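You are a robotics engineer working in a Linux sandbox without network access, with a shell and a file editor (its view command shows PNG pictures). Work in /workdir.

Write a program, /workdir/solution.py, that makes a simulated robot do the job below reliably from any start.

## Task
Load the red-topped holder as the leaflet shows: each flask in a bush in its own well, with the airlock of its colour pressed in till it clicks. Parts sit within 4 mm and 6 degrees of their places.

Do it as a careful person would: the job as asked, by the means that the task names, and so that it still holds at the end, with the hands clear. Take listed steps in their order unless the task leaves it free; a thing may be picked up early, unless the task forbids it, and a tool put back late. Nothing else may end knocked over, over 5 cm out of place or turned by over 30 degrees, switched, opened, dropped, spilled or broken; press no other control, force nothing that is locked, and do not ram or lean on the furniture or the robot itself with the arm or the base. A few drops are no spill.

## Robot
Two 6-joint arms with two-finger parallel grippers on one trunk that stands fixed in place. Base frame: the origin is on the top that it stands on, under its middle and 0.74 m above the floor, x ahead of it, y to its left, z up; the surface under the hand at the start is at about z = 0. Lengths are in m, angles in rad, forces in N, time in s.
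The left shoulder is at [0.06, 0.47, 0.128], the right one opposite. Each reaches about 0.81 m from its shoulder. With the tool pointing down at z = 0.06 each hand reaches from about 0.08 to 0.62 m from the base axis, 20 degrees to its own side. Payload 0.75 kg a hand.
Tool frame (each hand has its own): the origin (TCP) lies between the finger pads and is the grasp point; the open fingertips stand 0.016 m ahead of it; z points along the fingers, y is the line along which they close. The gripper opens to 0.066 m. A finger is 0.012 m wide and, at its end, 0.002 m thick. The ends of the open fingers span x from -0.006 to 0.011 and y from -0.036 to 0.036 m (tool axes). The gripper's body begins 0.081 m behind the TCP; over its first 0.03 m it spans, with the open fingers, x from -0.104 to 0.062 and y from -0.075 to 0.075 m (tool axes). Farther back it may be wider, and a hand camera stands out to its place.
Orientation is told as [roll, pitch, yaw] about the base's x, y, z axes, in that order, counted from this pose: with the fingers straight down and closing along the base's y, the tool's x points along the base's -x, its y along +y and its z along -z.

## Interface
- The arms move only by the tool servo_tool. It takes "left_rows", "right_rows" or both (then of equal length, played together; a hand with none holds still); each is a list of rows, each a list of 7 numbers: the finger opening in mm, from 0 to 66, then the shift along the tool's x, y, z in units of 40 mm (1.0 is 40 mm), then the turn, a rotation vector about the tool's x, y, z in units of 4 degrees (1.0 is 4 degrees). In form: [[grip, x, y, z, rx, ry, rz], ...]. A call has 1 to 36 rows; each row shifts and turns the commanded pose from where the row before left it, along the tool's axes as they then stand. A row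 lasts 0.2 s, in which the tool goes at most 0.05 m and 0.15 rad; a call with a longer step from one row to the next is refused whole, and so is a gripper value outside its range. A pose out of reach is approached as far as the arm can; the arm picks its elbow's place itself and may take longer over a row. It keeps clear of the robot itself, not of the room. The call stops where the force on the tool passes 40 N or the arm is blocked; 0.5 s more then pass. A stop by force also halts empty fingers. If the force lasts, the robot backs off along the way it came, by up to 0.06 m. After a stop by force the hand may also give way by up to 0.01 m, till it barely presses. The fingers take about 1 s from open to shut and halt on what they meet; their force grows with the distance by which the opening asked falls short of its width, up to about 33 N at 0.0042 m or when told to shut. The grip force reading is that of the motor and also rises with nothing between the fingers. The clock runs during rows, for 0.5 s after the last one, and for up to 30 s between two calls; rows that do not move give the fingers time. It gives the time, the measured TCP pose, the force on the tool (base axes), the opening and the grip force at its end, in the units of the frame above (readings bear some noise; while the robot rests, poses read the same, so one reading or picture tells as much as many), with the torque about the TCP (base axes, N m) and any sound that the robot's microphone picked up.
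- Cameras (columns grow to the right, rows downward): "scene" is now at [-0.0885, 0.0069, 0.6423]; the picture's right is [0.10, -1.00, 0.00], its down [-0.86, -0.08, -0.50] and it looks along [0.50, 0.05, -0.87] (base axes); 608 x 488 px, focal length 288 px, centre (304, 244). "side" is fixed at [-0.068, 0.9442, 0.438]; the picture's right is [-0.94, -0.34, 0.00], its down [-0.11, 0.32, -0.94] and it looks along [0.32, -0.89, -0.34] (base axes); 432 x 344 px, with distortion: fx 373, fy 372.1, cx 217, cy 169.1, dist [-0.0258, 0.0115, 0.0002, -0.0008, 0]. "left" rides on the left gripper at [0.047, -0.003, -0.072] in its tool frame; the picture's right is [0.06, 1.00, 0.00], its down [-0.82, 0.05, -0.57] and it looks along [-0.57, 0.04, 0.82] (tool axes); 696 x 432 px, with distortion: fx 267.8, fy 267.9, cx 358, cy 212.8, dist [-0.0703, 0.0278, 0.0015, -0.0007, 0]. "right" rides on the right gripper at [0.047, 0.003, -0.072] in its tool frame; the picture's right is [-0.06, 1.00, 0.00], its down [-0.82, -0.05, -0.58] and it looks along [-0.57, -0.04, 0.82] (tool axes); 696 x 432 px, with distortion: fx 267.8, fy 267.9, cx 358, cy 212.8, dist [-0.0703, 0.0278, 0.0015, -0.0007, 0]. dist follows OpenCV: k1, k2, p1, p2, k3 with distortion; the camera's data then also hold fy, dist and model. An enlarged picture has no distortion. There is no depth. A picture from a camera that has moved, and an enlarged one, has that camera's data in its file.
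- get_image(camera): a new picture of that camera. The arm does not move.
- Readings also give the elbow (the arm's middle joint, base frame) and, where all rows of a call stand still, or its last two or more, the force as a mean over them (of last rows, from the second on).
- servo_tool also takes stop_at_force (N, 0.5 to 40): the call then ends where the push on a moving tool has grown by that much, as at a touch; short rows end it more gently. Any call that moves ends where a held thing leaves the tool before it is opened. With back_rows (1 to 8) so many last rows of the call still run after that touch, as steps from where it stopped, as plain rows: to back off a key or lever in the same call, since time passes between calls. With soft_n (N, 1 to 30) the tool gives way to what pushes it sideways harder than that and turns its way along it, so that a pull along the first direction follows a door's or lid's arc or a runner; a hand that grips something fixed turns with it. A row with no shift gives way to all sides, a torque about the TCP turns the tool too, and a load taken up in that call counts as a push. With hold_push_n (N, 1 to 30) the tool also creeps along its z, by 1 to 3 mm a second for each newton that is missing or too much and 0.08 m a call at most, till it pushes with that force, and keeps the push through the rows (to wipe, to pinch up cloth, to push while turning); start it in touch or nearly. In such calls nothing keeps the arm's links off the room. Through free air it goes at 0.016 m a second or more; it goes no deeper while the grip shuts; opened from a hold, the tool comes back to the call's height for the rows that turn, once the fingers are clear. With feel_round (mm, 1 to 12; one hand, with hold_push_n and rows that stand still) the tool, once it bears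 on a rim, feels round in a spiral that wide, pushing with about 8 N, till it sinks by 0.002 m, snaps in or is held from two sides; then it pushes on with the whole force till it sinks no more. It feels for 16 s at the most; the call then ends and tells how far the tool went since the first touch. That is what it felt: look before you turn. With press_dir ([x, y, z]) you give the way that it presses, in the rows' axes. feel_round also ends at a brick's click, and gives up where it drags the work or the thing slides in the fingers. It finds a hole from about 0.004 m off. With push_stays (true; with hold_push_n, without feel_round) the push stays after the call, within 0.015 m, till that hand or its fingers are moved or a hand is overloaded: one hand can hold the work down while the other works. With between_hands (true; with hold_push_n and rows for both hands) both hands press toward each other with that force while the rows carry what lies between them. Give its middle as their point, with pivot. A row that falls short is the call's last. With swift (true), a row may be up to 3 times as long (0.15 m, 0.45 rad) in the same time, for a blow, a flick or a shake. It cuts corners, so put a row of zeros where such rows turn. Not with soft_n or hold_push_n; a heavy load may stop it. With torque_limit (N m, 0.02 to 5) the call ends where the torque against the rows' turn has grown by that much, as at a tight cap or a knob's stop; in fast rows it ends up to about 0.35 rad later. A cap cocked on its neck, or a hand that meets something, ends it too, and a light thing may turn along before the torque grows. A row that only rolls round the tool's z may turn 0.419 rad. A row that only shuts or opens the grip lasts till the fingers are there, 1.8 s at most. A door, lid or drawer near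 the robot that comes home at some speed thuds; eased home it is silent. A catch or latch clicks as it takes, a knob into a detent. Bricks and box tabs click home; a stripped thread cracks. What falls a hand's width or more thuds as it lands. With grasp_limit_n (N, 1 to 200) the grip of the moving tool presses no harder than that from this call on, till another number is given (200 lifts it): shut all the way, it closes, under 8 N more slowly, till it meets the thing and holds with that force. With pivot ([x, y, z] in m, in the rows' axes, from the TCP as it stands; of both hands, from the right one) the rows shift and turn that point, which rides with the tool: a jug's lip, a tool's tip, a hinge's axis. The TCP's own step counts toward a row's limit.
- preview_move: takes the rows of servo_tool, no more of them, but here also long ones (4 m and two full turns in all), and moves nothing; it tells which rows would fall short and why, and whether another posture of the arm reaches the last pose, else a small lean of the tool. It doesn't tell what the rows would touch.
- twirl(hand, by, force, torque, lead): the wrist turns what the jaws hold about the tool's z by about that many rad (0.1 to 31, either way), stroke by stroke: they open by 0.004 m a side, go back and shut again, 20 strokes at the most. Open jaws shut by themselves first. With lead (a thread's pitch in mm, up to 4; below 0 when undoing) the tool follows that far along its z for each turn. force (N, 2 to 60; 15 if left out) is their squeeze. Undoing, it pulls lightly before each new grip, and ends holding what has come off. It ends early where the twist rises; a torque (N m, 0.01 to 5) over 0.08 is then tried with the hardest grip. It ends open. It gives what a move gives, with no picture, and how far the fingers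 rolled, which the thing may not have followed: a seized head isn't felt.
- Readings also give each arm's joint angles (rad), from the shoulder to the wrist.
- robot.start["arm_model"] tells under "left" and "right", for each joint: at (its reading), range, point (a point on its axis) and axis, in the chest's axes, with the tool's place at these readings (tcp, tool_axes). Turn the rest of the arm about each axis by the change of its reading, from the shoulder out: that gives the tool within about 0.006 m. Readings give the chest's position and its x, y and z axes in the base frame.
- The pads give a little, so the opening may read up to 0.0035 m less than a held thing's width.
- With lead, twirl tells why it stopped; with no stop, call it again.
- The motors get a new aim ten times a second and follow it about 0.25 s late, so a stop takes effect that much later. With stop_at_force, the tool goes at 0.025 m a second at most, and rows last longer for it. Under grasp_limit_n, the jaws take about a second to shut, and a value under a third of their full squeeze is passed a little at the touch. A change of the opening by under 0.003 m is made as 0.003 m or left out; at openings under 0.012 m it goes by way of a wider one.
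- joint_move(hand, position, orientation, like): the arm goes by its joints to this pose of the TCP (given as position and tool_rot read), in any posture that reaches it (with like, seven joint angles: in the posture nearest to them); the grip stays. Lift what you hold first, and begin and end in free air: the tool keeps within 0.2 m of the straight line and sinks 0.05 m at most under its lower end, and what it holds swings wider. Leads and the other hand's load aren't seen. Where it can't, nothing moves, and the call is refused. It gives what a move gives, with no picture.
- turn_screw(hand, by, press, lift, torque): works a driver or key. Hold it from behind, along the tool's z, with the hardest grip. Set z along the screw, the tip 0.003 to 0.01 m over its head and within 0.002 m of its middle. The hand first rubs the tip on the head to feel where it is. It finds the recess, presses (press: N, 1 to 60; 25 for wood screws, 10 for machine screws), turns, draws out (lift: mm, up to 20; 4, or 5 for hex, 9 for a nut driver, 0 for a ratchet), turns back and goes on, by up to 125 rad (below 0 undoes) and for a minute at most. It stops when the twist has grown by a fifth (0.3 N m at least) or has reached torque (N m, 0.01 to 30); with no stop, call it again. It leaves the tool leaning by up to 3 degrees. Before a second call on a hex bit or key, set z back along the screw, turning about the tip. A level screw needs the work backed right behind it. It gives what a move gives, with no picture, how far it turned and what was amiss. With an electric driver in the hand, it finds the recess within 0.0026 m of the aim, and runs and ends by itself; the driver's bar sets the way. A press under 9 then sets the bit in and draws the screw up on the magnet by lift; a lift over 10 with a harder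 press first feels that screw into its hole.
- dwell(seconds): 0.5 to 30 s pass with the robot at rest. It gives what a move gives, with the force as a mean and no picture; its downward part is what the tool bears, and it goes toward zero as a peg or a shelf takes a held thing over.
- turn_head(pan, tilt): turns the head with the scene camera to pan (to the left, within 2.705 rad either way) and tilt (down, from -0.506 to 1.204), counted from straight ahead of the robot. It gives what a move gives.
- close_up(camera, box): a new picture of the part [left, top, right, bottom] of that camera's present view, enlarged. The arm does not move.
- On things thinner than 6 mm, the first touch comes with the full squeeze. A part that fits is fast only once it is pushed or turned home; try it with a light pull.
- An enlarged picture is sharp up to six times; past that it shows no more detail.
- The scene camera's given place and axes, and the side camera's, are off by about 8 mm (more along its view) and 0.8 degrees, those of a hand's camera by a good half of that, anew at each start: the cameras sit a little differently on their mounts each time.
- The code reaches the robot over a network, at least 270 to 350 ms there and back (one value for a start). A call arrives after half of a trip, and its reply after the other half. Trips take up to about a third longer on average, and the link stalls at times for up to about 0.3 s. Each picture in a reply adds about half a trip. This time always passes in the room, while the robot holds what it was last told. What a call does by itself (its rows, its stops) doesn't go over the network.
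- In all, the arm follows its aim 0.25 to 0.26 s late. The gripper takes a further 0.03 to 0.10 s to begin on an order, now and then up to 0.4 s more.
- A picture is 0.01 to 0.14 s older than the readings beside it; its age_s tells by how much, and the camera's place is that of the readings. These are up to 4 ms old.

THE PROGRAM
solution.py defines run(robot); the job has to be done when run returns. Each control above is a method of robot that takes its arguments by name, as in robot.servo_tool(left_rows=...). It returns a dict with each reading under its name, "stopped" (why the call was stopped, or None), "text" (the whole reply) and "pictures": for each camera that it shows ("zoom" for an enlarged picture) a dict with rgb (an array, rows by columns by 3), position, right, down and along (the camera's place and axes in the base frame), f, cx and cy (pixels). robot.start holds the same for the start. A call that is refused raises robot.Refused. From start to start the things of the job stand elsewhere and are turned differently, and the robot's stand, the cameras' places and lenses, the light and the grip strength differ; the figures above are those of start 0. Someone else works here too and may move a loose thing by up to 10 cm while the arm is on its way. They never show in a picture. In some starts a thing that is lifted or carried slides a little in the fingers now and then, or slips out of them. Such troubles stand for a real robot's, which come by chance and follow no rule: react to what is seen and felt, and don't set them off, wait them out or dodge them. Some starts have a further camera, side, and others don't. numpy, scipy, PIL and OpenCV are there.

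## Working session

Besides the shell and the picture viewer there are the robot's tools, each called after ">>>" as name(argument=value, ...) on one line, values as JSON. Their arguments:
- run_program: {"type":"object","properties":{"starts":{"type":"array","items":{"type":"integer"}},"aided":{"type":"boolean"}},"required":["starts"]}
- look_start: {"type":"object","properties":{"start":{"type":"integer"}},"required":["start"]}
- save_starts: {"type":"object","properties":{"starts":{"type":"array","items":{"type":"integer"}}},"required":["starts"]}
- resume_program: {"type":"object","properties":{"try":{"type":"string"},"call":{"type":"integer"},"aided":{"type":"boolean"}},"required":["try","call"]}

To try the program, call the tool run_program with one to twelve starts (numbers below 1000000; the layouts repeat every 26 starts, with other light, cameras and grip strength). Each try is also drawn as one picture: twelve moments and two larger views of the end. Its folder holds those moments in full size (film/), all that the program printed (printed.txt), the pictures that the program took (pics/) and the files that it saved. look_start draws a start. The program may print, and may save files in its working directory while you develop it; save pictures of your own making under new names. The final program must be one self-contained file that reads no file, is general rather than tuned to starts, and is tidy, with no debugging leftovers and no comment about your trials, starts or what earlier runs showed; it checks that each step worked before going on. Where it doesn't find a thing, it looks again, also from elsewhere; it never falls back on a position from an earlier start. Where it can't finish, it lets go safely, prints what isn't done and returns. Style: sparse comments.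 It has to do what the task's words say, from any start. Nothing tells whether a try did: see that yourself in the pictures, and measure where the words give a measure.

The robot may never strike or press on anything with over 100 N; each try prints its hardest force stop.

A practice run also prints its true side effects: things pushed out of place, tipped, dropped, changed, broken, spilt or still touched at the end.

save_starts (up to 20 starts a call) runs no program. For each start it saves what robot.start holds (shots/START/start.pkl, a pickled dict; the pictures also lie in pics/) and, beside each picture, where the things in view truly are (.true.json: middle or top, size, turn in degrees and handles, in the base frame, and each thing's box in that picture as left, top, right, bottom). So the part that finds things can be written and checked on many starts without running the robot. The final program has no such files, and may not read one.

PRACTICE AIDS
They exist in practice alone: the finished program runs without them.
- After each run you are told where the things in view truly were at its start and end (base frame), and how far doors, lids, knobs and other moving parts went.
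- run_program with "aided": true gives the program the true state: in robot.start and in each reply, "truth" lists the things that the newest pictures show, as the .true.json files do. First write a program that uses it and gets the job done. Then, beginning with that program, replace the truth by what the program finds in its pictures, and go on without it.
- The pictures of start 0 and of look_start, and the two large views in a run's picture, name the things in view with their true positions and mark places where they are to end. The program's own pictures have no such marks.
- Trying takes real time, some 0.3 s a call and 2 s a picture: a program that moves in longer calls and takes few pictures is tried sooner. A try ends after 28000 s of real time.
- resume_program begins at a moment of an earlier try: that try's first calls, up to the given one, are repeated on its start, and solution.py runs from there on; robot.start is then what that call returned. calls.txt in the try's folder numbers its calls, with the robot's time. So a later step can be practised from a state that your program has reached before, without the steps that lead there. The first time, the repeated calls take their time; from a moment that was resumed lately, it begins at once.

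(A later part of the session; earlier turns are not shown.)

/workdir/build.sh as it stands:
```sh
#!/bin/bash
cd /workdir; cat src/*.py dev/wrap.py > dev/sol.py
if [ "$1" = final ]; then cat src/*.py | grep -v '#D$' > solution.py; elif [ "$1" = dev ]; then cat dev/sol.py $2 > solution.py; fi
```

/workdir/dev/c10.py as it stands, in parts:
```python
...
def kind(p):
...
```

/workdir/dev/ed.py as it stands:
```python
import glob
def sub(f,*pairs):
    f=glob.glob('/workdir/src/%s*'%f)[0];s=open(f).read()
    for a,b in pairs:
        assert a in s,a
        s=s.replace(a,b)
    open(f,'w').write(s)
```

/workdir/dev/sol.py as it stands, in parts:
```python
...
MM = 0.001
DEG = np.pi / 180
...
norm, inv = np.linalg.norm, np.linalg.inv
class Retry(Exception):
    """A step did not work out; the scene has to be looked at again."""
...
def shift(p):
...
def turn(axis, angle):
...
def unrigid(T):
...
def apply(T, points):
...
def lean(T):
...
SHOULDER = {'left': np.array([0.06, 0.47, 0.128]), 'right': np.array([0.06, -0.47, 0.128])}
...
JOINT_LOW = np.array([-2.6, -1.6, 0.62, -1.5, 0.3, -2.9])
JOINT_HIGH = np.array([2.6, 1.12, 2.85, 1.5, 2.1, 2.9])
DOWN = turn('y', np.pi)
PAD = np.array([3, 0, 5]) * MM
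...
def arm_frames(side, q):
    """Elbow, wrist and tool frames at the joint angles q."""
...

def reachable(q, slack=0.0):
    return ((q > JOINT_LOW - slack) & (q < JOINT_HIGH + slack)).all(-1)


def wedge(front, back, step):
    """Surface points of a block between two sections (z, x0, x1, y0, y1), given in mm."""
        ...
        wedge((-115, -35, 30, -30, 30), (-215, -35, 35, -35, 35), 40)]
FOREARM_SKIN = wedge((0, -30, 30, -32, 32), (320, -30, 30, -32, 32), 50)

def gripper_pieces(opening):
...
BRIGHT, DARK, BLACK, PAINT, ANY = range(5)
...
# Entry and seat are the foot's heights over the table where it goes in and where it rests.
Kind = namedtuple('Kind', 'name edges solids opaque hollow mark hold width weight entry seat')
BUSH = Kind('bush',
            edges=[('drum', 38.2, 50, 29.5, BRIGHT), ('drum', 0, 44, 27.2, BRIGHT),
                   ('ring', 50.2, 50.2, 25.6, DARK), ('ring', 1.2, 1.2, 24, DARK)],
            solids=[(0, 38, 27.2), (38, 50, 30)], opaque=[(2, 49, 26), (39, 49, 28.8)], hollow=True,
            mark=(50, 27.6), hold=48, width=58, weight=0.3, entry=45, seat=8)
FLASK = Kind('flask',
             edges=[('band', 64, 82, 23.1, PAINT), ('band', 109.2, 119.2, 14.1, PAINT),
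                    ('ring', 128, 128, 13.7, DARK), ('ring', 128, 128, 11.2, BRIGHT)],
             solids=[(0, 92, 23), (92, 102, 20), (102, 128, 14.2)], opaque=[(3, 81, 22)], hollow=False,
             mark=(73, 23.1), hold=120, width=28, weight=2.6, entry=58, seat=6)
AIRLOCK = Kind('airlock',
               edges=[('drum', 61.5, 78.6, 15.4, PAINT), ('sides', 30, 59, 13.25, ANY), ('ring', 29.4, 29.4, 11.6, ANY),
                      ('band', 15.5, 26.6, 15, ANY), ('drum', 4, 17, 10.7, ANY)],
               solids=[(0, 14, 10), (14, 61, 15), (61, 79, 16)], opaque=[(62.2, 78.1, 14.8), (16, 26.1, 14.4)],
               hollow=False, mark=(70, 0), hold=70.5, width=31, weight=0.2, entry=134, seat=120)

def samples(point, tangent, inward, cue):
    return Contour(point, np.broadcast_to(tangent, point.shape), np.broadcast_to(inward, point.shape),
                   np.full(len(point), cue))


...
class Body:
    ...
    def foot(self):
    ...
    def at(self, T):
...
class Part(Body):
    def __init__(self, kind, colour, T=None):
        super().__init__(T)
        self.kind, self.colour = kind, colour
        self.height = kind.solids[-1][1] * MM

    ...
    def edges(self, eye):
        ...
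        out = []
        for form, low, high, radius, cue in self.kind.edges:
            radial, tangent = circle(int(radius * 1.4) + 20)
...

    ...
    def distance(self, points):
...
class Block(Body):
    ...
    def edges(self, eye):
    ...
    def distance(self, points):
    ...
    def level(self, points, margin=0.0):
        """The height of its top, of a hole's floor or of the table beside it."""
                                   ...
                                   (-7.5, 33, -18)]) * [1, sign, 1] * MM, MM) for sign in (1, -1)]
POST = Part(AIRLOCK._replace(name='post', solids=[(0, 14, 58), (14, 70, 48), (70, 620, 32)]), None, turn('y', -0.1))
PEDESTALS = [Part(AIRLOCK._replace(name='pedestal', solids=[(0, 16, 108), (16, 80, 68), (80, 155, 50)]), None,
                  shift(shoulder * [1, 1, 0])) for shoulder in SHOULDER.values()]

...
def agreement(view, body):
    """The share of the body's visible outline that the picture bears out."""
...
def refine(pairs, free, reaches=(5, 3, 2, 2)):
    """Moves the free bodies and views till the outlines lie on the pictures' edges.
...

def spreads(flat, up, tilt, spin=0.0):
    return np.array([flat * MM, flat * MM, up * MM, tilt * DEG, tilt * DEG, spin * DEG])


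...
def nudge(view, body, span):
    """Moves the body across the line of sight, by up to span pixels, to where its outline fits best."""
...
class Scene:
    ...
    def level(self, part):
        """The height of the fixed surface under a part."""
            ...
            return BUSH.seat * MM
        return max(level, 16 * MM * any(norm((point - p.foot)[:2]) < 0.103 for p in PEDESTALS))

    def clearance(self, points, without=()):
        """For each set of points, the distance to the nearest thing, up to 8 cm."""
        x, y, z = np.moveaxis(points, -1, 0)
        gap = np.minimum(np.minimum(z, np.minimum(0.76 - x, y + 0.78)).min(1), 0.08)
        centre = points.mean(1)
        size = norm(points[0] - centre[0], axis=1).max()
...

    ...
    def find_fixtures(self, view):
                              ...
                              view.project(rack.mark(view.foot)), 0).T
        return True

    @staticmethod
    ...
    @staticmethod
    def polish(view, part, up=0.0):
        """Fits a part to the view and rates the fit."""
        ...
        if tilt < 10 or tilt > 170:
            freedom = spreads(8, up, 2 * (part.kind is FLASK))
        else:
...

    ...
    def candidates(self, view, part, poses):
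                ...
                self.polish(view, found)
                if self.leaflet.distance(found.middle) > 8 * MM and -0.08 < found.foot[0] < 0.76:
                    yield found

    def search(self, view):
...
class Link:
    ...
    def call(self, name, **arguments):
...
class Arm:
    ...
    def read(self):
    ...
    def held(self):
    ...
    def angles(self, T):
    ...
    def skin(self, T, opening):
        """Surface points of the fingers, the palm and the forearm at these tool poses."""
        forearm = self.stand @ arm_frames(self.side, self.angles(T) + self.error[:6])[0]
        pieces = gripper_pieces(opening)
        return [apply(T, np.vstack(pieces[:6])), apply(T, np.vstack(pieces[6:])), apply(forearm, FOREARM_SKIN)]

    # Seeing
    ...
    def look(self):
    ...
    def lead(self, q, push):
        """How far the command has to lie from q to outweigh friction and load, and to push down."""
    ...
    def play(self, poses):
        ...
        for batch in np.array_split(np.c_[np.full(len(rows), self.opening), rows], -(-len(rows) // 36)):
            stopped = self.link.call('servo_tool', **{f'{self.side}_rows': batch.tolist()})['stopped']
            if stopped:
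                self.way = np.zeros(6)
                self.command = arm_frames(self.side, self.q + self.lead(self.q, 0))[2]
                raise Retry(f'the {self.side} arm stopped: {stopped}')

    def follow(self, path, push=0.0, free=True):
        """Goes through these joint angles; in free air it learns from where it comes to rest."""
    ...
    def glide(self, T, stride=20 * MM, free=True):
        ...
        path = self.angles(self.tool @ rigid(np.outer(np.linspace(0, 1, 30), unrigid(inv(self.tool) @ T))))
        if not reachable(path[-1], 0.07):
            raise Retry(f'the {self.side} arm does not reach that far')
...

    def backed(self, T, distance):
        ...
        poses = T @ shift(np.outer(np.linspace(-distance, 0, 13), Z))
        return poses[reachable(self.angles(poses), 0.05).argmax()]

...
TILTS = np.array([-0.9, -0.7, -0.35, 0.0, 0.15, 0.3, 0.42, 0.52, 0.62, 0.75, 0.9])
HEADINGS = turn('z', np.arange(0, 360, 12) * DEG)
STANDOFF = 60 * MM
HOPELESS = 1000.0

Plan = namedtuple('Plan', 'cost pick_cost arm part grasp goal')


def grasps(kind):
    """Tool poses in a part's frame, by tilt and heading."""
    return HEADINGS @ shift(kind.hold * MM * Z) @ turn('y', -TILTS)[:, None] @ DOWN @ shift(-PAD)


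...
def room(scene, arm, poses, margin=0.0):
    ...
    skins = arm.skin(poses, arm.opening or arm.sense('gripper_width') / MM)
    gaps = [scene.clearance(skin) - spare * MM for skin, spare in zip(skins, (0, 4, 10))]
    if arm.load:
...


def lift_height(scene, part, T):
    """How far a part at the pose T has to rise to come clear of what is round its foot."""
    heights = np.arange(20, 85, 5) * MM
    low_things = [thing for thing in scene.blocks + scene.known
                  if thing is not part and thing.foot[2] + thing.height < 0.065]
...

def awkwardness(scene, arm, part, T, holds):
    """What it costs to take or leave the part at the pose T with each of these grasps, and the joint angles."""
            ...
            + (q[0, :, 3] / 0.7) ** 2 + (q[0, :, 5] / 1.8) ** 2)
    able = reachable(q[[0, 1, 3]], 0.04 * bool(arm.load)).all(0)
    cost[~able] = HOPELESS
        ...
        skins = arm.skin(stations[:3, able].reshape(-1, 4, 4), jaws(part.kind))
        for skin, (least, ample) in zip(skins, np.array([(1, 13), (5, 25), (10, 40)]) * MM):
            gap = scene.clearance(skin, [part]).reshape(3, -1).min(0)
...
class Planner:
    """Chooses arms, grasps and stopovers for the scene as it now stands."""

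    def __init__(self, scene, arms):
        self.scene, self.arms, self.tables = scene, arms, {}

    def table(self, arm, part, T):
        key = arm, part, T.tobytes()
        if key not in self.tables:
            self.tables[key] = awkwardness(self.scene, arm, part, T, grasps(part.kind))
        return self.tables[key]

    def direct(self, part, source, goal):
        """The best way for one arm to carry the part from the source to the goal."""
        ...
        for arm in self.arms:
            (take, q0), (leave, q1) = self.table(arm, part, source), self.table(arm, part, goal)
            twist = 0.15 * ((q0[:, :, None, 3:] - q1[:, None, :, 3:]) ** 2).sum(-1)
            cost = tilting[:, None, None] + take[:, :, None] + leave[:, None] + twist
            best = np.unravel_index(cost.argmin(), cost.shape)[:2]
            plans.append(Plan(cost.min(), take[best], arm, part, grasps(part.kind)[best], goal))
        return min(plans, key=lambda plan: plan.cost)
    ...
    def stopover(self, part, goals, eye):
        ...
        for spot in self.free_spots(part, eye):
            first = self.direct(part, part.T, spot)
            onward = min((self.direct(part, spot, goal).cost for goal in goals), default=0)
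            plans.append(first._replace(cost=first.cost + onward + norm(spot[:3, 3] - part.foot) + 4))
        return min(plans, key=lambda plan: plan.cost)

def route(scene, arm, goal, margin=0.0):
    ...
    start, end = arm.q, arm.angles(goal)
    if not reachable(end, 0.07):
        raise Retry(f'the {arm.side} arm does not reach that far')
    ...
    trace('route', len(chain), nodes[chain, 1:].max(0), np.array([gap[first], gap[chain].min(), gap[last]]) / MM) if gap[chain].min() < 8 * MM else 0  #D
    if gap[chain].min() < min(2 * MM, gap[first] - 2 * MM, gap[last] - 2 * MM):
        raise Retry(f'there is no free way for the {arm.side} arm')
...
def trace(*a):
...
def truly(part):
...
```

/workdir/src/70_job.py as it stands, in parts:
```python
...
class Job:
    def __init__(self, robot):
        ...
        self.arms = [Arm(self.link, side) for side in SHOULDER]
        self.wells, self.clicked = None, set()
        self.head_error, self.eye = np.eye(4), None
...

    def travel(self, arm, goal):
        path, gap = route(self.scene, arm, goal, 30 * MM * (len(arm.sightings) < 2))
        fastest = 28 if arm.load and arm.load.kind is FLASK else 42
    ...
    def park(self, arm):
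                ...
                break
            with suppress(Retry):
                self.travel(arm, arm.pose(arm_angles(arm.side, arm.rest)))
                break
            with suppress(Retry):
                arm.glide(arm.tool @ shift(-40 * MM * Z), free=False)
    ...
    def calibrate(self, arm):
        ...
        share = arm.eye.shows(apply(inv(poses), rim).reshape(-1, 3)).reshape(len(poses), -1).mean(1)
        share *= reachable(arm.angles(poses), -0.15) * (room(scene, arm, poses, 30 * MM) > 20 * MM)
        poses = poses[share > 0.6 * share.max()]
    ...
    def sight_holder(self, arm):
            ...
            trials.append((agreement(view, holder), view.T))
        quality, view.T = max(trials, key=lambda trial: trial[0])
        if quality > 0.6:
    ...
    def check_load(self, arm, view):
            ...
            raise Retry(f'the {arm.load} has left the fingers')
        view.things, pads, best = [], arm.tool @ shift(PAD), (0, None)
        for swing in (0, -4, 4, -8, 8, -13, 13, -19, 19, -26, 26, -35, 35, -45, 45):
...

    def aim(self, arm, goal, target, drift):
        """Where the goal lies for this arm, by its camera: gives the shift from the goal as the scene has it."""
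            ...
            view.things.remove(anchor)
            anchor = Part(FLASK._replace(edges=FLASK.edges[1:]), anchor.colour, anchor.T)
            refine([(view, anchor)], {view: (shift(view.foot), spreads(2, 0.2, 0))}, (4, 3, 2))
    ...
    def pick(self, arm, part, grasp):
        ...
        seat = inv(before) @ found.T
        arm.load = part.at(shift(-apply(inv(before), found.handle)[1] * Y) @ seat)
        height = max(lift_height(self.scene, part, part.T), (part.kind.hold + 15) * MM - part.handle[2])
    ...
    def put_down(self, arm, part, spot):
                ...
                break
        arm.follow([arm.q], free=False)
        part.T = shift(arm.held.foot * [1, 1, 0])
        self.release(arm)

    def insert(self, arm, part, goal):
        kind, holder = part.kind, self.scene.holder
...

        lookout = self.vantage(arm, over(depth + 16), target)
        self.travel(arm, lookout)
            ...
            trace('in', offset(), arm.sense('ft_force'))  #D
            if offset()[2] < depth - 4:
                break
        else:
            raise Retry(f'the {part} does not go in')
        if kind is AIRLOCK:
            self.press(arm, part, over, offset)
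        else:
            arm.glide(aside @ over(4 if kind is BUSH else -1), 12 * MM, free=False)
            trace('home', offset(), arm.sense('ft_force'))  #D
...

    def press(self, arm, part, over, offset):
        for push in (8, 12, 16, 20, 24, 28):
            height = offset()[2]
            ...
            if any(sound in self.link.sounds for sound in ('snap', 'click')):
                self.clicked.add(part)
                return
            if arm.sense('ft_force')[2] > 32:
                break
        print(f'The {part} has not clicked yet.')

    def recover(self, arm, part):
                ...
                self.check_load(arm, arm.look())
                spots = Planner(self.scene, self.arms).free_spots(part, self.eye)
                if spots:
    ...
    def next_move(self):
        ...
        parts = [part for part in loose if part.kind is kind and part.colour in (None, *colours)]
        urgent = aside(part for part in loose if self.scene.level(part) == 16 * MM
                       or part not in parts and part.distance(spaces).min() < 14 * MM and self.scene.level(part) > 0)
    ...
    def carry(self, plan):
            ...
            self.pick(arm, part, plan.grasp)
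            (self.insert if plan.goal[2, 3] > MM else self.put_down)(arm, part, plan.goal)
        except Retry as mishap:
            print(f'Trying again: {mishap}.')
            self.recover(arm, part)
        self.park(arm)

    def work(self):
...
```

```bash
cd /workdir && cat > tmp/t.py <<'E'
import sys;sys.path.insert(0,'dev')
from ed import sub
sub('10',("""def reachable(q, slack=0.0):
    return ((q > JOINT_LOW - slack) & (q < JOINT_HIGH + slack)).all(-1)""","""def reachable(q, reserve=0.0):
    \"\"\"Whether the joints stay in their working range, widened by that share of the reserve.\"\"\"
    return ((q > JOINT_LOW - reserve * RESERVE_LOW) & (q < JOINT_HIGH + reserve * RESERVE_HIGH)).all(-1)"""),
("DOWN = turn(","RESERVE_LOW, RESERVE_HIGH = np.array([0.1, 0.1, 0.26, 0.3, 0.1, 0.1]), 0.07\nDOWN = turn("),
("FOREARM_SKIN = ","UPPER_ARM_SKIN = wedge((200, -16, 16, -25, 25), (316, -16, 16, -36, 36), 60)\nFOREARM_SKIN = "))
sub('20',("""

def samples(""","""
# Outlines that suit the hand's camera: a bush in the fingers' shade, and a flask from above.
HELD_BUSH = [('ring', 50, 50, 28.8, ANY), ('ring', 50, 50, 25.9, ANY),
             ('band', 2.4, 46, 27.4, ANY), ('ring', -0.3, -0.3, 24.3, ANY)]
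FLASK_NECK = FLASK.edges[1:]


def samples("""),
("self.kind, self.colour = kind, colour\n","self.kind, self.colour, self.forms = kind, colour, forms or kind.edges\n"),
("def __init__(self, kind, colour, T=None):","def __init__(self, kind, colour, T=None, forms=None):"),
("cue in self.kind.edges:","cue in self.forms:"),
("""POST = Part(AIRLOCK._replace(name='post', solids=[(0, 14, 58), (14, 70, 48), (70, 620, 32)]), None, turn('y', -0.1))
PEDESTALS = [Part(AIRLOCK._replace(name='pedestal', solids=[(0, 16, 108), (16, 80, 68), (80, 155, 50)]), None,
                  shift(shoulder * [1, 1, 0])) for shoulder in SHOULDER.values()]""",
"""POST = Part(Kind('post', [], [(0, 14, 58), (14, 70, 48), (70, 620, 32)]), None, turn('y', -0.1))
# The arms keep out of the whole space over their foot plates.
PEDESTALS = [Part(Kind('pedestal', [], [(0, 88, 116), (88, 155, 55)]), None, shift(shoulder * [1, 1, 0]))
             for shoulder in SHOULDER.values()]
PLATE_HEIGHT, PLATE_RADIUS = 16 * MM, 103 * MM
# The bench, to which the holder is screwed, stands in a corner: the walls' distances ahead and to the right of it.
WALL_AHEAD, WALL_RIGHT = 0.46, 0.895"""),
("entry seat')","entry seat', defaults=[None] * 8)"))
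sub('40',("16 * MM * any(norm((point - p.foot)[:2]) < 0.103 for","PLATE_HEIGHT * any(norm((point - p.foot)[:2]) < PLATE_RADIUS for"),
("""        x, y, z = np.moveaxis(points, -1, 0)
        gap = np.minimum(np.minimum(z, np.minimum(0.76 - x, y + 0.78)).min(1), 0.08)
""","""        x, y, z = np.moveaxis(points - self.holder.foot, -1, 0)
        gap = np.minimum(np.min([z, WALL_AHEAD - x, WALL_RIGHT + y], (0, 2)), 0.08)
"""),
("def polish(view, part, up=0.0):","def polish(view, part):"),("spreads(8, up, ","spreads(8, 0, "),
("""                if self.leaflet.distance(found.middle) > 8 * MM and -0.08 < found.foot[0] < 0.76:
                    yield found
""","""                if self.plausible(found):
                    yield found

    def plausible(self, part):
        \"\"\"It is on the bench, it is no print on the leaflet, and if it leans, something props it up.\"\"\"
        skin = apply(part.T, part.skin())
        steady = not 15 < lean(part.T) / DEG < 75 or any(thing.distance(skin).min() < 10 * MM for thing in self.obstacles)
        return (steady and self.leaflet.distance(part.middle) > 8 * MM
                and -0.08 < part.foot[0] < self.holder.foot[0] + WALL_AHEAD)
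"""))
sub('50',("""        \"\"\"Surface points of the fingers, the palm and the forearm at these tool poses.\"\"\"
        forearm = self.stand @ arm_frames(self.side, self.angles(T) + self.error[:6])[0]
        pieces = gripper_pieces(opening)
        return [apply(T, np.vstack(pieces[:6])), apply(T, np.vstack(pieces[6:])), apply(forearm, FOREARM_SKIN)]
""","""        \"\"\"Surface points of the fingers, the palm, the forearm and the upper arm at these tool poses.\"\"\"
        q, pieces = self.angles(T) + self.error[:6], gripper_pieces(opening)
        upper_arm = shift(self.shoulder) @ turn('z', q[..., 0]) @ turn('y', q[..., 1])
        return [apply(T, np.vstack(pieces[:6])), apply(T, np.vstack(pieces[6:])),
                apply(self.stand @ arm_frames(self.side, q)[0], FOREARM_SKIN), apply(self.stand @ upper_arm, UPPER_ARM_SKIN)]
"""),
("""            stopped = self.link.call('servo_tool', **{f'{self.side}_rows': batch.tolist()})['stopped']
            if stopped:
                self.way = np.zeros(6)
                self.command = arm_frames(self.side, self.q + self.lead(self.q, 0))[2]
                raise Retry(f'the {self.side} arm stopped: {stopped}')
""","""            reply = self.link.call('servo_tool', **{f'{self.side}_rows': batch.tolist()})
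            if reply['stopped'] or 'out of reach' in reply['text']:
                self.way = self.way * (not reply['stopped'])
                self.command = arm_frames(self.side, self.q + self.lead(self.q, 0))[2]
                if reply['stopped'] or norm((self.command - poses[-1])[:3, 3]) > 10 * MM:
                    raise Retry(reply['stopped'] or f'the {self.side} arm fell short')
                return
"""),
("reachable(path[-1], 0.07)","reachable(path[-1], 1)"),("self.angles(poses), 0.05)","self.angles(poses), 0.6)"))
sub('60',("Plan = namedtuple('Plan', 'cost pick_cost arm part grasp goal')","HOVER = 20\nSHALLOW = 12\n\nPlan = namedtuple('Plan', 'cost pick_cost arm part grasp goal')"),
("HOPELESS = 1000.0\n\n","HOPELESS = 1000.0\n"),
("def grasps(kind):","def grasps(kind, rise=0):"),("shift(kind.hold * MM * Z) @ turn('y', -TILTS)","shift((kind.hold + rise) * MM * Z) @ turn('y', -TILTS)"),
("(0, 4, 10))]","(0, 4, 10, 12))]"),("(5, 25), (10, 40)])","(5, 25), (10, 40), (12, 40)])"),
("""    heights = np.arange(20, 85, 5) * MM
""","""    if abs(T[2, 3] / MM - part.kind.seat) < 0.01:
        return (part.kind.entry + HOVER) * MM - T[2, 3]
    heights = np.arange(20, 85, 5) * MM
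"""),
("0.04 * bool(arm.load))","0.5 * bool(arm.load))"),
("reachable(end, 0.07)","reachable(end, 1)"),
("""    def __init__(self, scene, arms):
        self.scene, self.arms, self.tables = scene, arms, {}

    def table(self, arm, part, T):
        key = arm, part, T.tobytes()
        if key not in self.tables:
            self.tables[key] = awkwardness(self.scene, arm, part, T, grasps(part.kind))
        return self.tables[key]

    def direct(self, part, source, goal):""","""    def __init__(self, scene, arms, setbacks):
        self.scene, self.arms, self.setbacks, self.tables = scene, arms, setbacks, {}

    def table(self, arm, part, T, rise):
        key = arm, part, T.tobytes(), rise
        if key not in self.tables:
            self.tables[key] = awkwardness(self.scene, arm, part, T, grasps(part.kind, rise))
        return self.tables[key]

    def reluctance(self, arm, part):
        \"\"\"A toll on grasps like those that have failed, once a part has given trouble twice.\"\"\"
        failed = [plan for plan in self.setbacks if plan.part is part]
        toll = np.zeros((len(TILTS), len(HEADINGS)))
        for plan in failed:
            if plan.arm is arm and len(failed) > 1:
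                toll += 1 + 2 * (norm(grasps(part.kind) - plan.grasp, axis=(2, 3)) < 0.4)
        return toll

    def direct(self, part, source, goal, rise=0):"""),
("""            (take, q0), (leave, q1) = self.table(arm, part, source), self.table(arm, part, goal)
""","""            (take, q0), (leave, q1) = self.table(arm, part, source, rise), self.table(arm, part, goal, rise)
            take = take + self.reluctance(arm, part) * (source is part.T)
"""),("grasps(part.kind)[best], goal))","grasps(part.kind, rise)[best], goal))"),
("""            first = self.direct(part, part.T, spot)
""","""            first = self.direct(part, part.T, spot)
            if first.cost >= HOPELESS and part.kind is AIRLOCK:
                first = self.direct(part, part.T, spot, SHALLOW)
"""),
("    if gap[chain].min() < min(2 * MM, gap[first] - 2 * MM, gap[last] - 2 * MM):","    if gap[last] < -4 * MM or gap[chain].min() < min(4 * MM, gap[first], gap[last]) - 2 * MM:"))
s=open('src/70_job.py').read()
a=s.index("        view.things, pads, best = [], arm.tool");b=s.index("    def aim(")
s=s[:a]+'''        view.things, pads, trials = [], arm.tool @ shift(PAD), []
        for swing in (None, 0, -4, 4, -8, 8, -13, 13, -19, 19, -26, 26, -35, 35, -45, 45):
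            found = arm.load.at(pads @ turn('y', (swing or 0) * DEG) @ inv(pads) @ arm.held.T)
            if trials:
                nudge(view, found, 30)
            for turns, reaches in (((0.3, 0.1, 0.3), (9, 6, 4) if trials else (4, 3)), ((1, 3, 1), (3, 2, 2))):
                refine([(view, found)], {found: (pads, np.r_[6 * MM, 2 * MM, 6 * MM, np.radians(turns)])}, reaches)
            surprise = min(norm(found.axis - arm.held.axis) / DEG / 50, 0.07)
            trials.append((agreement(view, found) - surprise, found))
            quality, found = best_of(trials)
            if quality > (0.85 if len(trials) < 6 else 0.72):
                break
        trace('load', found, quality, unrigid(inv(pads) @ found.T @ inv(arm.held.T) @ pads) / MM, truly(found))  #D
        if quality > 0.35:
            arm.load = found.at(inv(arm.tool) @ found.T)

'''+s[b:]
open('src/70_job.py','w').write(s)
sub('30',("def spreads(",'''def best_of(trials):
    return max(trials, key=lambda trial: trial[0])


def spreads('''))
sub('70',("max(trials, key=lambda trial: trial[0])","best_of(trials)"),
("self.wells, self.clicked = None, set()","self.wells, self.clicked, self.setbacks = None, set(), []"),
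("Planner(self.scene, self.arms)","Planner(self.scene, self.arms, self.setbacks)"),
("reachable(arm.angles(poses), -0.15)","reachable(arm.angles(poses), -1)"),
("arm.load = part.at(shift(-apply(inv(before), found.handle)[1] * Y) @ seat)",
 "centring = shift(-apply(inv(before), found.handle)[1] * Y)\n        arm.load = Part(part.kind, part.colour, centring @ seat, HELD_BUSH if part.kind is BUSH else None)"),
("Part(FLASK._replace(edges=FLASK.edges[1:]), anchor.colour, anchor.T)","Part(FLASK, anchor.colour, anchor.T, FLASK_NECK)"),
("depth + 16","depth + HOVER"),
("""                with suppress(Retry):
                    self.travel(arm, shift(arm.shoulder * [1, 1, 0]) @ turn('z', inward * swing)
                                @ shift([reach, 0, 0.27]) @ turn('y', 0.15) @ DOWN)
""","""                with suppress(Retry):
                    self.travel(arm, shift(arm.shoulder * [1, 1, 0]) @ turn('z', inward * swing)
                                @ shift([reach, 0, 0.27]) @ turn('y', 0.15) @ DOWN, 20 * MM)
"""),
("""    def travel(self, arm, goal):
        path, gap = route(self.scene, arm, goal, 30 * MM * (len(arm.sightings) < 2))""","""    def travel(self, arm, goal, margin=0.0):
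        path, gap = route(self.scene, arm, goal, margin if len(arm.sightings) > 1 else 30 * MM)"""),
("""            if offset()[2] < depth - 4:
                break
        else:
            raise Retry(f'the {part} does not go in')
        if kind is AIRLOCK:
            self.press(arm, part, over, offset)
        else:
""","""            if offset()[2] < depth - 4 and (kind is not AIRLOCK or self.press(arm, over, offset)):
                break
        else:
            raise Retry(f'the {part} does not go in')
        if kind is AIRLOCK:
            self.clicked.add(part)
        else:
"""),
("    def press(self, arm, part, over, offset):\n","    def press(self, arm, over, offset):\n        \"\"\"Presses the held airlock ever harder; tells whether it has gone home.\"\"\"\n"),
("""                self.clicked.add(part)
                return
""","""                return True
"""),
("""        print(f'The {part} has not clicked yet.')
""","""        arm.follow([arm.q], free=False)
        self.check_load(arm, arm.look())
        print(f'No click was heard from the {arm.load}, which stands {offset()[2]:.0f} mm over its seat.')
        return offset()[2] < 1
"""),
("self.scene.level(part) == 16 * MM","self.scene.level(part) == PLATE_HEIGHT"),
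("""            print(f'Trying again: {mishap}.')
            self.recover(arm, part)
""","""            print(f'Trying again: {mishap}.')
            self.setbacks.append(plan)
            self.recover(arm, part)
"""),
("""plan.goal)
        except Retry as mishap:""","""plan.goal)
            self.setbacks = [failed for failed in self.setbacks if failed.part is not part]
        except Retry as mishap:"""))
E
python3 tmp/t.py; ./build.sh dev; cat dev/b7.py
```

```text
from lab import *
# planner dry run on true layouts
import os
def scene_for(s):
    f=f'/workdir/tmp/fix{s}.pkl'
    if not os.path.exists(f):
        d=stitch(pickle.load(open(f'/workdir/shots/{s}/start.pkl','rb'))['pictures']['scene'],[]);v=View(d,camera_pose(d));S=Scene();S.find_fixtures(v)
        pickle.dump((S.holder and S.holder.T,S.leaflet and S.leaflet.T),open(f,'wb'))
    H,L=pickle.load(open(f,'rb'))
    if H is None or L is None:return
    S=Scene();S.holder=HOLDER.at(H);S.leaflet=Leaflet(L);S.racks=[RACKS[0].at(H@shift([.002,.2875,0])),RACKS[1].at(H@shift([.017,-.411,0]))]
    S.parts=[tpart(t) for t in truth(s) if t['name']!='leaflet']
    for p in S.parts:
        if p.t['tilt']>20:p.T=shift(p.t['centre'])@turn('z',1.4)@turn('y',p.t['tilt']*DEG)@shift(-p.height/2*Z)
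    return S
sol.trace=lambda *a:0
for s in map(int,sys.argv[1:]):
    S=scene_for(s)
    if S is None:print(s,'no fixtures');continue
    class R:start=pickle.load(open(f'/workdir/shots/{s}/start.pkl','rb'))
    J=Job(R);J.scene=S;J.wells={'red':3,'yellow':1,'blue':4,'green':2};J.eye=np.array([-.08,0,.65]);o=[];t0=time.time()
    while J.undone() and len(o)<26:
        p=J.next_move()
        if not p:o.append('STUCK');break
        o.append('%s%s%s:%s%.0f/%.0f'%((p.part.colour or '')[:1],p.part.kind.name[0].upper(),'' if p.goal[2,3] else '*',p.arm.side[0],np.arctan2(-p.grasp[2,0],-p.grasp[2,2])*100,p.cost));p.part.T=p.goal
        if p.goal[2,3]:J.clicked.add(p.part)
    print(s,len(S.parts),(S.holder.foot[:2]*1e3).round(),' '.join(o),'%.0fs'%(time.time()-t0),flush=True)
```

```bash
cd /workdir && (OMP_NUM_THREADS=1 timeout 550 python3 dev/b7.py $(seq 0 12) > tmp/o1 2>&1 & OMP_NUM_THREADS=1 timeout 550 python3 dev/b7.py $(seq 13 25) > tmp/o2 2>&1; wait); cat tmp/o1 tmp/o2 | sed -E 's/ [a-z]?[BFA]:[lr][0-9]+\/[01]\b/ ./g'
```

```text
0 12 [301.  50.] . . . . . . . . . . . rA*:r30/4 . 12s
1 12 [251.  -0.] . . . . . . . . rA:r52/2 . . gA*:r90/24 . 15s
2 12 [301.  50.] . . . . . . . . . . . rA*:r30/4 . 14s
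3 12 [251.  50.] . . . . . . . . . . gA:r0/3 rA*:r0/5 . 13s
4 12 [300. 250.] rA*:l30/4 . . . . . . . . . . . bA*:r0/5 . 12s
5 12 [301.   0.] . . . . . . . . rA:r62/6 . . . 10s
6 12 [251.   0.] . . . . . . . . rA:r52/2 . . . 9s
7 12 [300. 250.] B:r52/3 . . . . . . . . . . yA*:r15/4 . 11s
8 12 [300. 250.] . . . . . . . . . bA*:r30/4 . rA*:r42/5 . yA*:r30/6 . 15s
9 12 [301.  50.] . . . . . . . . . . . rA*:r30/4 . 11s
10 12 [301. 250.] . . . B:l52/2 . . . . . . gA*:r30/4 . rA*:r30/4 . 12s
11 12 [301.  50.] . . . . . . . . bA:r42/2 . . rA*:r30/4 . 10s
12 12 [301. -50.] rA*:r0/13 . . . . . . . gF:l62/5 rA:r42/2 bA:r15/2 . . 10s
13 12 [301.  -0.] . . . . . . . . rA:r62/4 . . . 10s
14 12 [301.   0.] . . . . . . . . rA*:r30/5 . . . bA*:r90/12 . 13s
15 12 [301.  50.] . . . . . . . . bA:r42/3 . . rA*:r30/4 . 12s
16 no fixtures
17 12 [301. -50.] . . . . . . . gF:l62/4 . . . . 8s
18 12 [300.  50.] . . . B:r0/6 . . . . . . . rA*:r30/5 . 11s
19 12 [301. 150.] . . . . . . . . . . yA*:r30/4 . rA*:r15/4 . 13s
20 12 [300.   0.] . . . . . . . . rA:r62/6 bA:r30/3 . gA*:r90/13 . 11s
21 12 [301. -50.] . . . . . . . gF:l62/4 . . . gA*:r-70/18 . 11s
22 12 [301. 150.] rF*:l30/4 B:r62/6 B:r52/2 . . . . . . . . . yA*:r15/4 . 13s
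23 12 [301. 150.] . . . . . . . . . . rA:l62/6 yA*:r30/4 . 11s
24 12 [301.  50.] . . . . . . . . . yA:r30/4 . rA*:r15/5 . 10s
25 12 [301.  50.] . . . . . . . . . yA:r30/4 . rA*:r15/4 . 10s
```

>>> run_program(starts=[27,34,38,3,7,10,13,14,17,18,21,23], aided=true)

```text
start 27: the program ran to its end; ended at 588 s after 371 calls; force stops 0; side effects: none; picture: runs/013_start27/film.png
truly, at the start (base frame, m): well bush middle [0.214, -0.19, 0.025], turned 10.0 degrees; red banded flask middle [0.126, -0.081, 0.064], turned 143.0 degrees; well bush middle [0.406, -0.109, 0.025], turned -12.0 degrees; yellow banded flask middle [0.413, 0.289, 0.064], turned 31.0 degrees; well bush middle [0.288, -0.302, 0.025], turned 152.0 degrees; blue banded flask middle [0.073, 0.093, 0.064], turned 128.0 degrees; well bush middle [0.395, -0.274, 0.025], turned 106.0 degrees; green banded flask middle [0.348, 0.414, 0.064], turned 169.0 degrees; red topped airlock middle [0.063, -0.191, 0.04], turned -17.0 degrees; yellow topped airlock middle [0.345, -0.512, 0.04], turned -15.0 degrees; blue topped airlock middle [0.237, -0.544, 0.04], turned -163.0 degrees; green topped airlock middle [0.231, -0.516, 0.015], turned 88.0 degrees
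truly, at the end (base frame, m): well bush middle [0.302, -0.001, 0.033], turned 15.0 degrees; red banded flask middle [0.3, 0.086, 0.07], turned 166.0 degrees; well bush middle [0.3, 0.085, 0.033], turned 16.0 degrees; yellow banded flask middle [0.217, -0.001, 0.07], turned -17.0 degrees; well bush middle [0.217, -0.001, 0.033], turned -173.0 degrees; blue banded flask middle [0.302, -0.001, 0.07], turned 152.0 degrees; well bush middle [0.216, -0.084, 0.033], turned 156.0 degrees; green banded flask middle [0.216, -0.084, 0.07], turned 98.0 degrees; red topped airlock middle [0.3, 0.086, 0.16], turned -42.0 degrees; yellow topped airlock middle [0.217, -0.001, 0.16], turned 69.0 degrees; blue topped airlock middle [0.302, -0.001, 0.16], turned -79.0 degrees; green topped airlock middle [0.216, -0.084, 0.16], turned 146.0 degrees
..................................................................................................................................................................................................................................................................................................................................................................................................................................................................................................................................................................................................................................................................................................................................................................................................................................................................................................................................................................................................................................................................................................................................................................................................................................................................................................................................................................................................................................................................................................................................................................................................................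.................................................................................................................................................................................................................................................................................................................................................................................................................................................................................................................................................................................................................................................................................................................................................................................................................................................................................................................................................................................

start 34: the program ran to its end; ended at 612 s after 397 calls; force stops 0; side effects: none; picture: runs/013_start34/film.png
truly, at the start (base frame, m): well bush middle [0.123, 0.066, 0.025], turned 25.0 degrees; red banded flask middle [0.441, 0.526, 0.064], turned 27.0 degrees; well bush middle [0.117, -0.033, 0.025], turned 49.0 degrees; yellow banded flask middle [0.395, 0.645, 0.064], turned 102.0 degrees; well bush middle [0.434, 0.017, 0.025], turned 76.0 degrees; blue banded flask middle [0.447, 0.391, 0.064], turned -96.0 degrees; well bush middle [0.208, -0.131, 0.025], turned -165.0 degrees; green banded flask middle [0.162, 0.656, 0.064], turned -23.0 degrees; red topped airlock middle [0.548, -0.064, 0.04], turned 45.0 degrees; yellow topped airlock middle [0.153, -0.289, 0.04], turned 100.0 degrees; blue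 topped airlock middle [0.412, -0.18, 0.04], turned -144.0 degrees; green topped airlock middle [0.458, 0.135, 0.04], turned 79.0 degrees
truly, at the end (base frame, m): well bush middle [0.266, 0.25, 0.033], turned 60.0 degrees; red banded flask middle [0.351, 0.333, 0.07], turned -9.0 degrees; well bush middle [0.266, 0.165, 0.033], turned 84.0 degrees; yellow banded flask middle [0.267, 0.25, 0.07], turned 30.0 degrees; well bush middle [0.352, 0.334, 0.033], turned 105.0 degrees; blue banded flask middle [0.351, 0.252, 0.07], turned -120.0 degrees; well bush middle [0.351, 0.251, 0.033], turned -130.0 degrees; green banded flask middle [0.265, 0.165, 0.07], turned -132.0 degrees; red topped airlock middle [0.351, 0.333, 0.16], turned 79.0 degrees; yellow topped airlock middle [0.267, 0.25, 0.16], turned 100.0 degrees; blue topped airlock middle [0.351, 0.252, 0.16], turned -120.0 degrees; green topped airlock middle [0.265, 0.165, 0.16], turned 67.0 degrees
.............................................................................................................................................................................................................................................................................................................................................................................................................................................................................................................................................................................................................................................................................................................................................................................................................................................................................................................................................................................................................................................................................................................................................................................................................................................................................................................................................................................................................................................................................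......................................................................................................................................................................................................................................................................................................................................................................................................................................................................................................................................................................................................................................................................................................................................................................................................................................................................................................................................................................................................................................................................................................................

start 38: the program ran to its end; ended at 693 s after 415 calls; force stops 0; side effects: none; picture: runs/013_start38/film.png
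truly, at the start (base frame, m): well bush middle [0.219, -0.282, 0.025], turned -110.0 degrees; red banded flask middle [0.162, -0.111, 0.064], turned -140.0 degrees; well bush middle [0.481, -0.541, 0.025], turned -85.0 degrees; yellow banded flask middle [0.479, 0.137, 0.064], turned -142.0 degrees; well bush middle [0.346, -0.254, 0.025], turned -146.0 degrees; blue banded flask middle [0.124, 0.192, 0.064], turned 77.0 degrees; well bush middle [0.485, -0.419, 0.025], turned 165.0 degrees; green banded flask middle [0.312, 0.381, 0.064], turned -133.0 degrees; red topped airlock middle [0.135, -0.531, 0.056], turned 14.0 degrees; yellow topped airlock middle [0.368, -0.345, 0.04], turned -64.0 degrees; blue topped airlock middle [0.104, -0.327, 0.04], turned -99.0 degrees; green topped airlock middle [0.225, -0.461, 0.04], turned -76.0 degrees; leaflet middle [0.553, -0.139, 0.133], turned -96.0 degrees
truly, at the end (base frame, m): well bush middle [0.266, -0.136, 0.033], turned -98.0 degrees; red banded flask middle [0.351, 0.036, 0.07], turned -116.0 degrees; well bush middle [0.352, -0.05, 0.033], turned -26.0 degrees; yellow banded flask middle [0.267, -0.052, 0.07], turned -177.0 degrees; well bush middle [0.267, -0.051, 0.033], turned -121.0 degrees; blue banded flask middle [0.351, -0.049, 0.07], turned 89.0 degrees; well bush middle [0.351, 0.036, 0.033], turned -123.0 degrees; green banded flask middle [0.266, -0.137, 0.07], turned -169.0 degrees; red topped airlock middle [0.351, 0.036, 0.16], turned -110.0 degrees; yellow topped airlock middle [0.267, -0.052, 0.16], turned -29.0 degrees; blue topped airlock middle [0.351, -0.049, 0.16], turned -135.0 degrees; green topped airlock middle [0.266, -0.137, 0.16], turned -16.0 degrees
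................................................................................................................................................................................................................................................................................................................................................................................................................................................................................................................................................................................................................................................................................................................................................................................................................................................................................................................................................................................................................................................................................................................................................................................................................................................................................................................................................................................................................................................................................................................................................................................................................................................................................................................................................................................................................................................................................................................................................................................................................................................................................................................................................................................................................................................................................................................................................................................................................................................................................................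...................................................................................................

start 3: the program ran to its end; ended at 607 s after 359 calls; force stops 0; side effects: none; picture: runs/013_start3/film.png
truly, at the start (base frame, m): well bush middle [0.38, 0.079, 0.025], turned -44.0 degrees; red banded flask middle [0.39, 0.228, 0.064], turned 127.0 degrees; well bush middle [0.27, -0.207, 0.025], turned 10.0 degrees; yellow banded flask middle [0.195, 0.47, 0.064], turned -158.0 degrees; well bush middle [0.434, -0.467, 0.025], turned -28.0 degrees; blue banded flask middle [0.41, 0.383, 0.064], turned 47.0 degrees; well bush middle [0.398, -0.215, 0.025], turned -173.0 degrees; green banded flask middle [0.076, 0.189, 0.064], turned -44.0 degrees; red topped airlock middle [0.205, -0.454, 0.04], turned 70.0 degrees; yellow topped airlock middle [0.397, -0.326, 0.04], turned 5.0 degrees; blue topped airlock middle [0.112, -0.176, 0.04], turned 155.0 degrees; green topped airlock middle [0.095, -0.339, 0.04], turned 59.0 degrees; leaflet middle [0.548, 0.099, 0.133], turned -89.0 degrees
truly, at the end (base frame, m): well bush middle [0.3, 0.135, 0.033], turned -73.0 degrees; red banded flask middle [0.3, 0.134, 0.07], turned 116.0 degrees; well bush middle [0.302, 0.05, 0.033], turned 21.0 degrees; yellow banded flask middle [0.216, 0.05, 0.07], turned 126.0 degrees; well bush middle [0.217, -0.034, 0.033], turned 46.0 degrees; blue banded flask middle [0.301, 0.051, 0.07], turned -1.0 degrees; well bush middle [0.216, 0.051, 0.033], turned -137.0 degrees; green banded flask middle [0.217, -0.034, 0.07], turned -32.0 degrees; red topped airlock middle [0.3, 0.134, 0.16], turned 178.0 degrees; yellow topped airlock middle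 [0.216, 0.05, 0.16], turned 53.0 degrees; blue topped airlock middle [0.301, 0.051, 0.16], turned 142.0 degrees; green topped airlock middle [0.217, -0.034, 0.16], turned 59.0 degrees
.......................................................................................................................................................................................................................................................................................................................................................................................................................................................................................................................................................................................................................................................................................................................................................................................................................................................................................................................................................................................................................................................................................................................................................................................................................................................................................................................................................................................................................................................................................................................................................................................................................................................................................................................................................................................................................................................................................................................................................................................................................................................................................................................................................................................................................................................................................................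............................................................................................................................................................................................................................................................................................

start 7: the program ran to its end; ended at 576 s after 351 calls; force stops 0; side effects: none; picture: runs/013_start7/film.png
truly, at the start (base frame, m): well bush middle [0.453, 0.324, 0.025], turned 143.0 degrees; red banded flask middle [0.246, 0.414, 0.064], turned -165.0 degrees; well bush middle [0.42, -0.201, 0.025], turned 89.0 degrees; yellow banded flask middle [0.167, 0.643, 0.064], turned 157.0 degrees; well bush middle [0.253, 0.044, 0.025], turned 104.0 degrees; blue banded flask middle [0.414, 0.495, 0.064], turned 118.0 degrees; well bush middle [0.146, -0.061, 0.025], turned 92.0 degrees; green banded flask middle [0.394, 0.419, 0.064], turned -54.0 degrees; red topped airlock middle [0.08, 0.116, 0.04], turned -38.0 degrees; yellow topped airlock middle [0.222, -0.27, 0.04], turned 125.0 degrees; blue topped airlock middle [0.167, -0.163, 0.04], turned -123.0 degrees; green topped airlock middle [0.451, 0.112, 0.04], turned 34.0 degrees; leaflet middle [0.631, 0.25, 0.133], turned -86.0 degrees
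truly, at the end (base frame, m): well bush middle [0.266, 0.251, 0.033], turned 117.0 degrees; red banded flask middle [0.352, 0.337, 0.07], turned -165.0 degrees; well bush middle [0.267, 0.164, 0.033], turned 113.0 degrees; yellow banded flask middle [0.265, 0.251, 0.07], turned 49.0 degrees; well bush middle [0.352, 0.336, 0.033], turned 141.0 degrees; blue banded flask middle [0.35, 0.248, 0.07], turned 77.0 degrees; well bush middle [0.351, 0.249, 0.033], turned 140.0 degrees; green banded flask middle [0.267, 0.164, 0.07], turned -102.0 degrees; red topped airlock middle [0.352, 0.337, 0.16], turned 33.0 degrees; yellow topped airlock middle [0.265, 0.251, 0.16], turned -175.0 degrees; blue topped airlock middle [0.35, 0.248, 0.16], turned -75.0 degrees; green topped airlock middle [0.267, 0.164, 0.16], turned 22.0 degrees
.....................................................................................................................................................................................................................................................................................................................................................................................................................................................................................................................................................................................................................................................................................................................................................................................................................................................................................................................................................................................................................................................................................................................................................................................................................................................................................................................................................................................................................................................................................................................................................................................................................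..............................................................................................................................................................................................................................................................................................................................................................................................................................................................................................................................................................................................................................................................................................................................................................................................................................................................................................................................................................................

start 10: the program ran to its end; ended at 605 s after 375 calls; force stops 0; side effects: none; picture: runs/013_start10/film.png
truly, at the start (base frame, m): well bush middle [0.461, 0.071, 0.025], turned 43.0 degrees; red banded flask middle [0.383, 0.409, 0.064], turned 6.0 degrees; well bush middle [0.332, 0.027, 0.025], turned 109.0 degrees; yellow banded flask middle [0.272, 0.414, 0.066], turned 9.0 degrees; well bush middle [0.159, -0.187, 0.025], turned 176.0 degrees; blue banded flask middle [0.2, 0.613, 0.064], turned 115.0 degrees; well bush middle [0.236, 0.051, 0.025], turned -25.0 degrees; green banded flask middle [0.509, 0.45, 0.064], turned -95.0 degrees; red topped airlock middle [0.435, -0.293, 0.04], turned -120.0 degrees; yellow topped airlock middle [0.114, 0.089, 0.04], turned -57.0 degrees; blue topped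 airlock middle [0.288, -0.053, 0.04], turned 120.0 degrees; green topped airlock middle [0.493, -0.232, 0.04], turned -73.0 degrees; leaflet middle [0.628, 0.165, 0.133], turned -92.0 degrees
truly, at the end (base frame, m): well bush middle [0.267, 0.165, 0.033], turned 32.0 degrees; red banded flask middle [0.352, 0.335, 0.07], turned -7.0 degrees; well bush middle [0.353, 0.249, 0.033], turned 135.0 degrees; yellow banded flask middle [0.266, 0.25, 0.07], turned -27.0 degrees; well bush middle [0.267, 0.25, 0.033], turned -149.0 degrees; blue banded flask middle [0.353, 0.25, 0.07], turned 35.0 degrees; well bush middle [0.352, 0.335, 0.033], turned 36.0 degrees; green banded flask middle [0.266, 0.166, 0.07], turned -141.0 degrees; red topped airlock middle [0.352, 0.335, 0.16], turned -72.0 degrees; yellow topped airlock middle [0.266, 0.25, 0.16], turned -21.0 degrees; blue topped airlock middle [0.353, 0.25, 0.16], turned 155.0 degrees; green topped airlock middle [0.266, 0.166, 0.16], turned -48.0 degrees
........................................................................................................................................................................................................................................................................................................................................................................................................................................................................................................................................................................................................................................................................................................................................................................................................................................................................................................................................................................................................................................................................................................................................................................................................................................................................................................................................................................................................................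...........................................................................................................................................................................................................................................................................................................................................................................................................................................................................................................................................................................................................................................................................................................................................................................................................................................................................................................................................................................................................................................................................................................................................................................

start 13: the program ran to its end; ended at 568 s after 337 calls; force stops 0; side effects: none; picture: runs/013_start13/film.png
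truly, at the start (base frame, m): well bush middle [0.21, -0.167, 0.025], turned 1.0 degrees; red banded flask middle [0.199, 0.275, 0.066], turned -47.0 degrees; well bush middle [0.208, -0.309, 0.025], turned -100.0 degrees; yellow banded flask middle [0.501, 0.237, 0.064], turned -144.0 degrees; well bush middle [0.481, -0.351, 0.025], turned 164.0 degrees; blue banded flask middle [0.205, 0.358, 0.064], turned 17.0 degrees; well bush middle [0.344, -0.228, 0.025], turned 151.0 degrees; green banded flask middle [0.309, 0.442, 0.064], turned -148.0 degrees; red topped airlock middle [0.426, -0.077, 0.04], turned 152.0 degrees; yellow topped airlock middle [0.245, -0.385, 0.04], turned 146.0 degrees; blue topped airlock middle [0.386, -0.36, 0.04], turned -113.0 degrees; green topped airlock middle [0.415, -0.142, 0.04], turned -94.0 degrees; leaflet middle [0.591, -0.062, 0.133], turned -92.0 degrees
truly, at the end (base frame, m): well bush middle [0.351, 0.085, 0.033], turned 2.0 degrees; red banded flask middle [0.351, 0.085, 0.07], turned -35.0 degrees; well bush middle [0.267, 0.0, 0.033], turned -75.0 degrees; yellow banded flask middle [0.267, -0.001, 0.07], turned -180.0 degrees; well bush middle [0.351, 0.0, 0.033], turned -148.0 degrees; blue banded flask middle [0.352, -0.001, 0.07], turned -7.0 degrees; well bush middle [0.267, -0.085, 0.033], turned 174.0 degrees; green banded flask middle [0.268, -0.085, 0.07], turned 153.0 degrees; red topped airlock middle [0.351, 0.085, 0.16], turned 164.0 degrees; yellow topped airlock middle [0.267, -0.001, 0.16], turned -166.0 degrees; blue topped airlock middle [0.352, -0.001, 0.16], turned -65.0 degrees; green topped airlock middle [0.268, -0.085, 0.16], turned -69.0 degrees
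................................................................................................................................................................................................................................................................................................................................................................................................................................................................................................................................................................................................................................................................................................................................................................................................................................................................................................................................................................................................................................................................................................................................................................................................................................................................................................................................................................................................................................................................................................................................................................................................................................................................................................................................................................................................................................................................................................................................................................................................................................................................................................................................................................................................................................................................................................................................................................................................................................................................................................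...................................................................................................

start 14: the program ran to its end; ended at 589 s after 361 calls; force stops 0; side effects: none; picture: runs/013_start14/film.png
truly, at the start (base frame, m): well bush middle [0.159, -0.183, 0.025], turned 100.0 degrees; red banded flask middle [0.408, 0.248, 0.064], turned 142.0 degrees; well bush middle [0.179, -0.384, 0.025], turned 88.0 degrees; yellow banded flask middle [0.335, 0.394, 0.064], turned 164.0 degrees; well bush middle [0.452, -0.097, 0.025], turned 94.0 degrees; blue banded flask middle [0.299, 0.185, 0.064], turned -97.0 degrees; well bush middle [0.28, -0.222, 0.025], turned -20.0 degrees; green banded flask middle [0.125, 0.261, 0.064], turned 16.0 degrees; red topped airlock middle [0.264, -0.54, 0.04], turned -172.0 degrees; yellow topped airlock middle [0.409, -0.244, 0.04], turned 48.0 degrees; blue topped airlock middle [0.428, -0.372, 0.015], turned -95.0 degrees; green topped airlock middle [0.247, -0.369, 0.04], turned 149.0 degrees; leaflet middle [0.615, 0.059, 0.133], turned -88.0 degrees
truly, at the end (base frame, m): well bush middle [0.267, 0.0, 0.033], turned 87.0 degrees; red banded flask middle [0.353, 0.084, 0.07], turned 118.0 degrees; well bush middle [0.266, -0.085, 0.033], turned 112.0 degrees; yellow banded flask middle [0.268, 0.0, 0.07], turned 116.0 degrees; well bush middle [0.352, 0.001, 0.033], turned 105.0 degrees; blue banded flask middle [0.353, 0.002, 0.07], turned -109.0 degrees; well bush middle [0.352, 0.084, 0.033], turned -16.0 degrees; green banded flask middle [0.266, -0.085, 0.07], turned 15.0 degrees; red topped airlock middle [0.353, 0.084, 0.16], turned -64.0 degrees; yellow topped airlock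 middle [0.268, 0.0, 0.16], turned 84.0 degrees; blue topped airlock middle [0.353, 0.002, 0.16], turned -73.0 degrees; green topped airlock middle [0.266, -0.085, 0.16], turned -174.0 degrees
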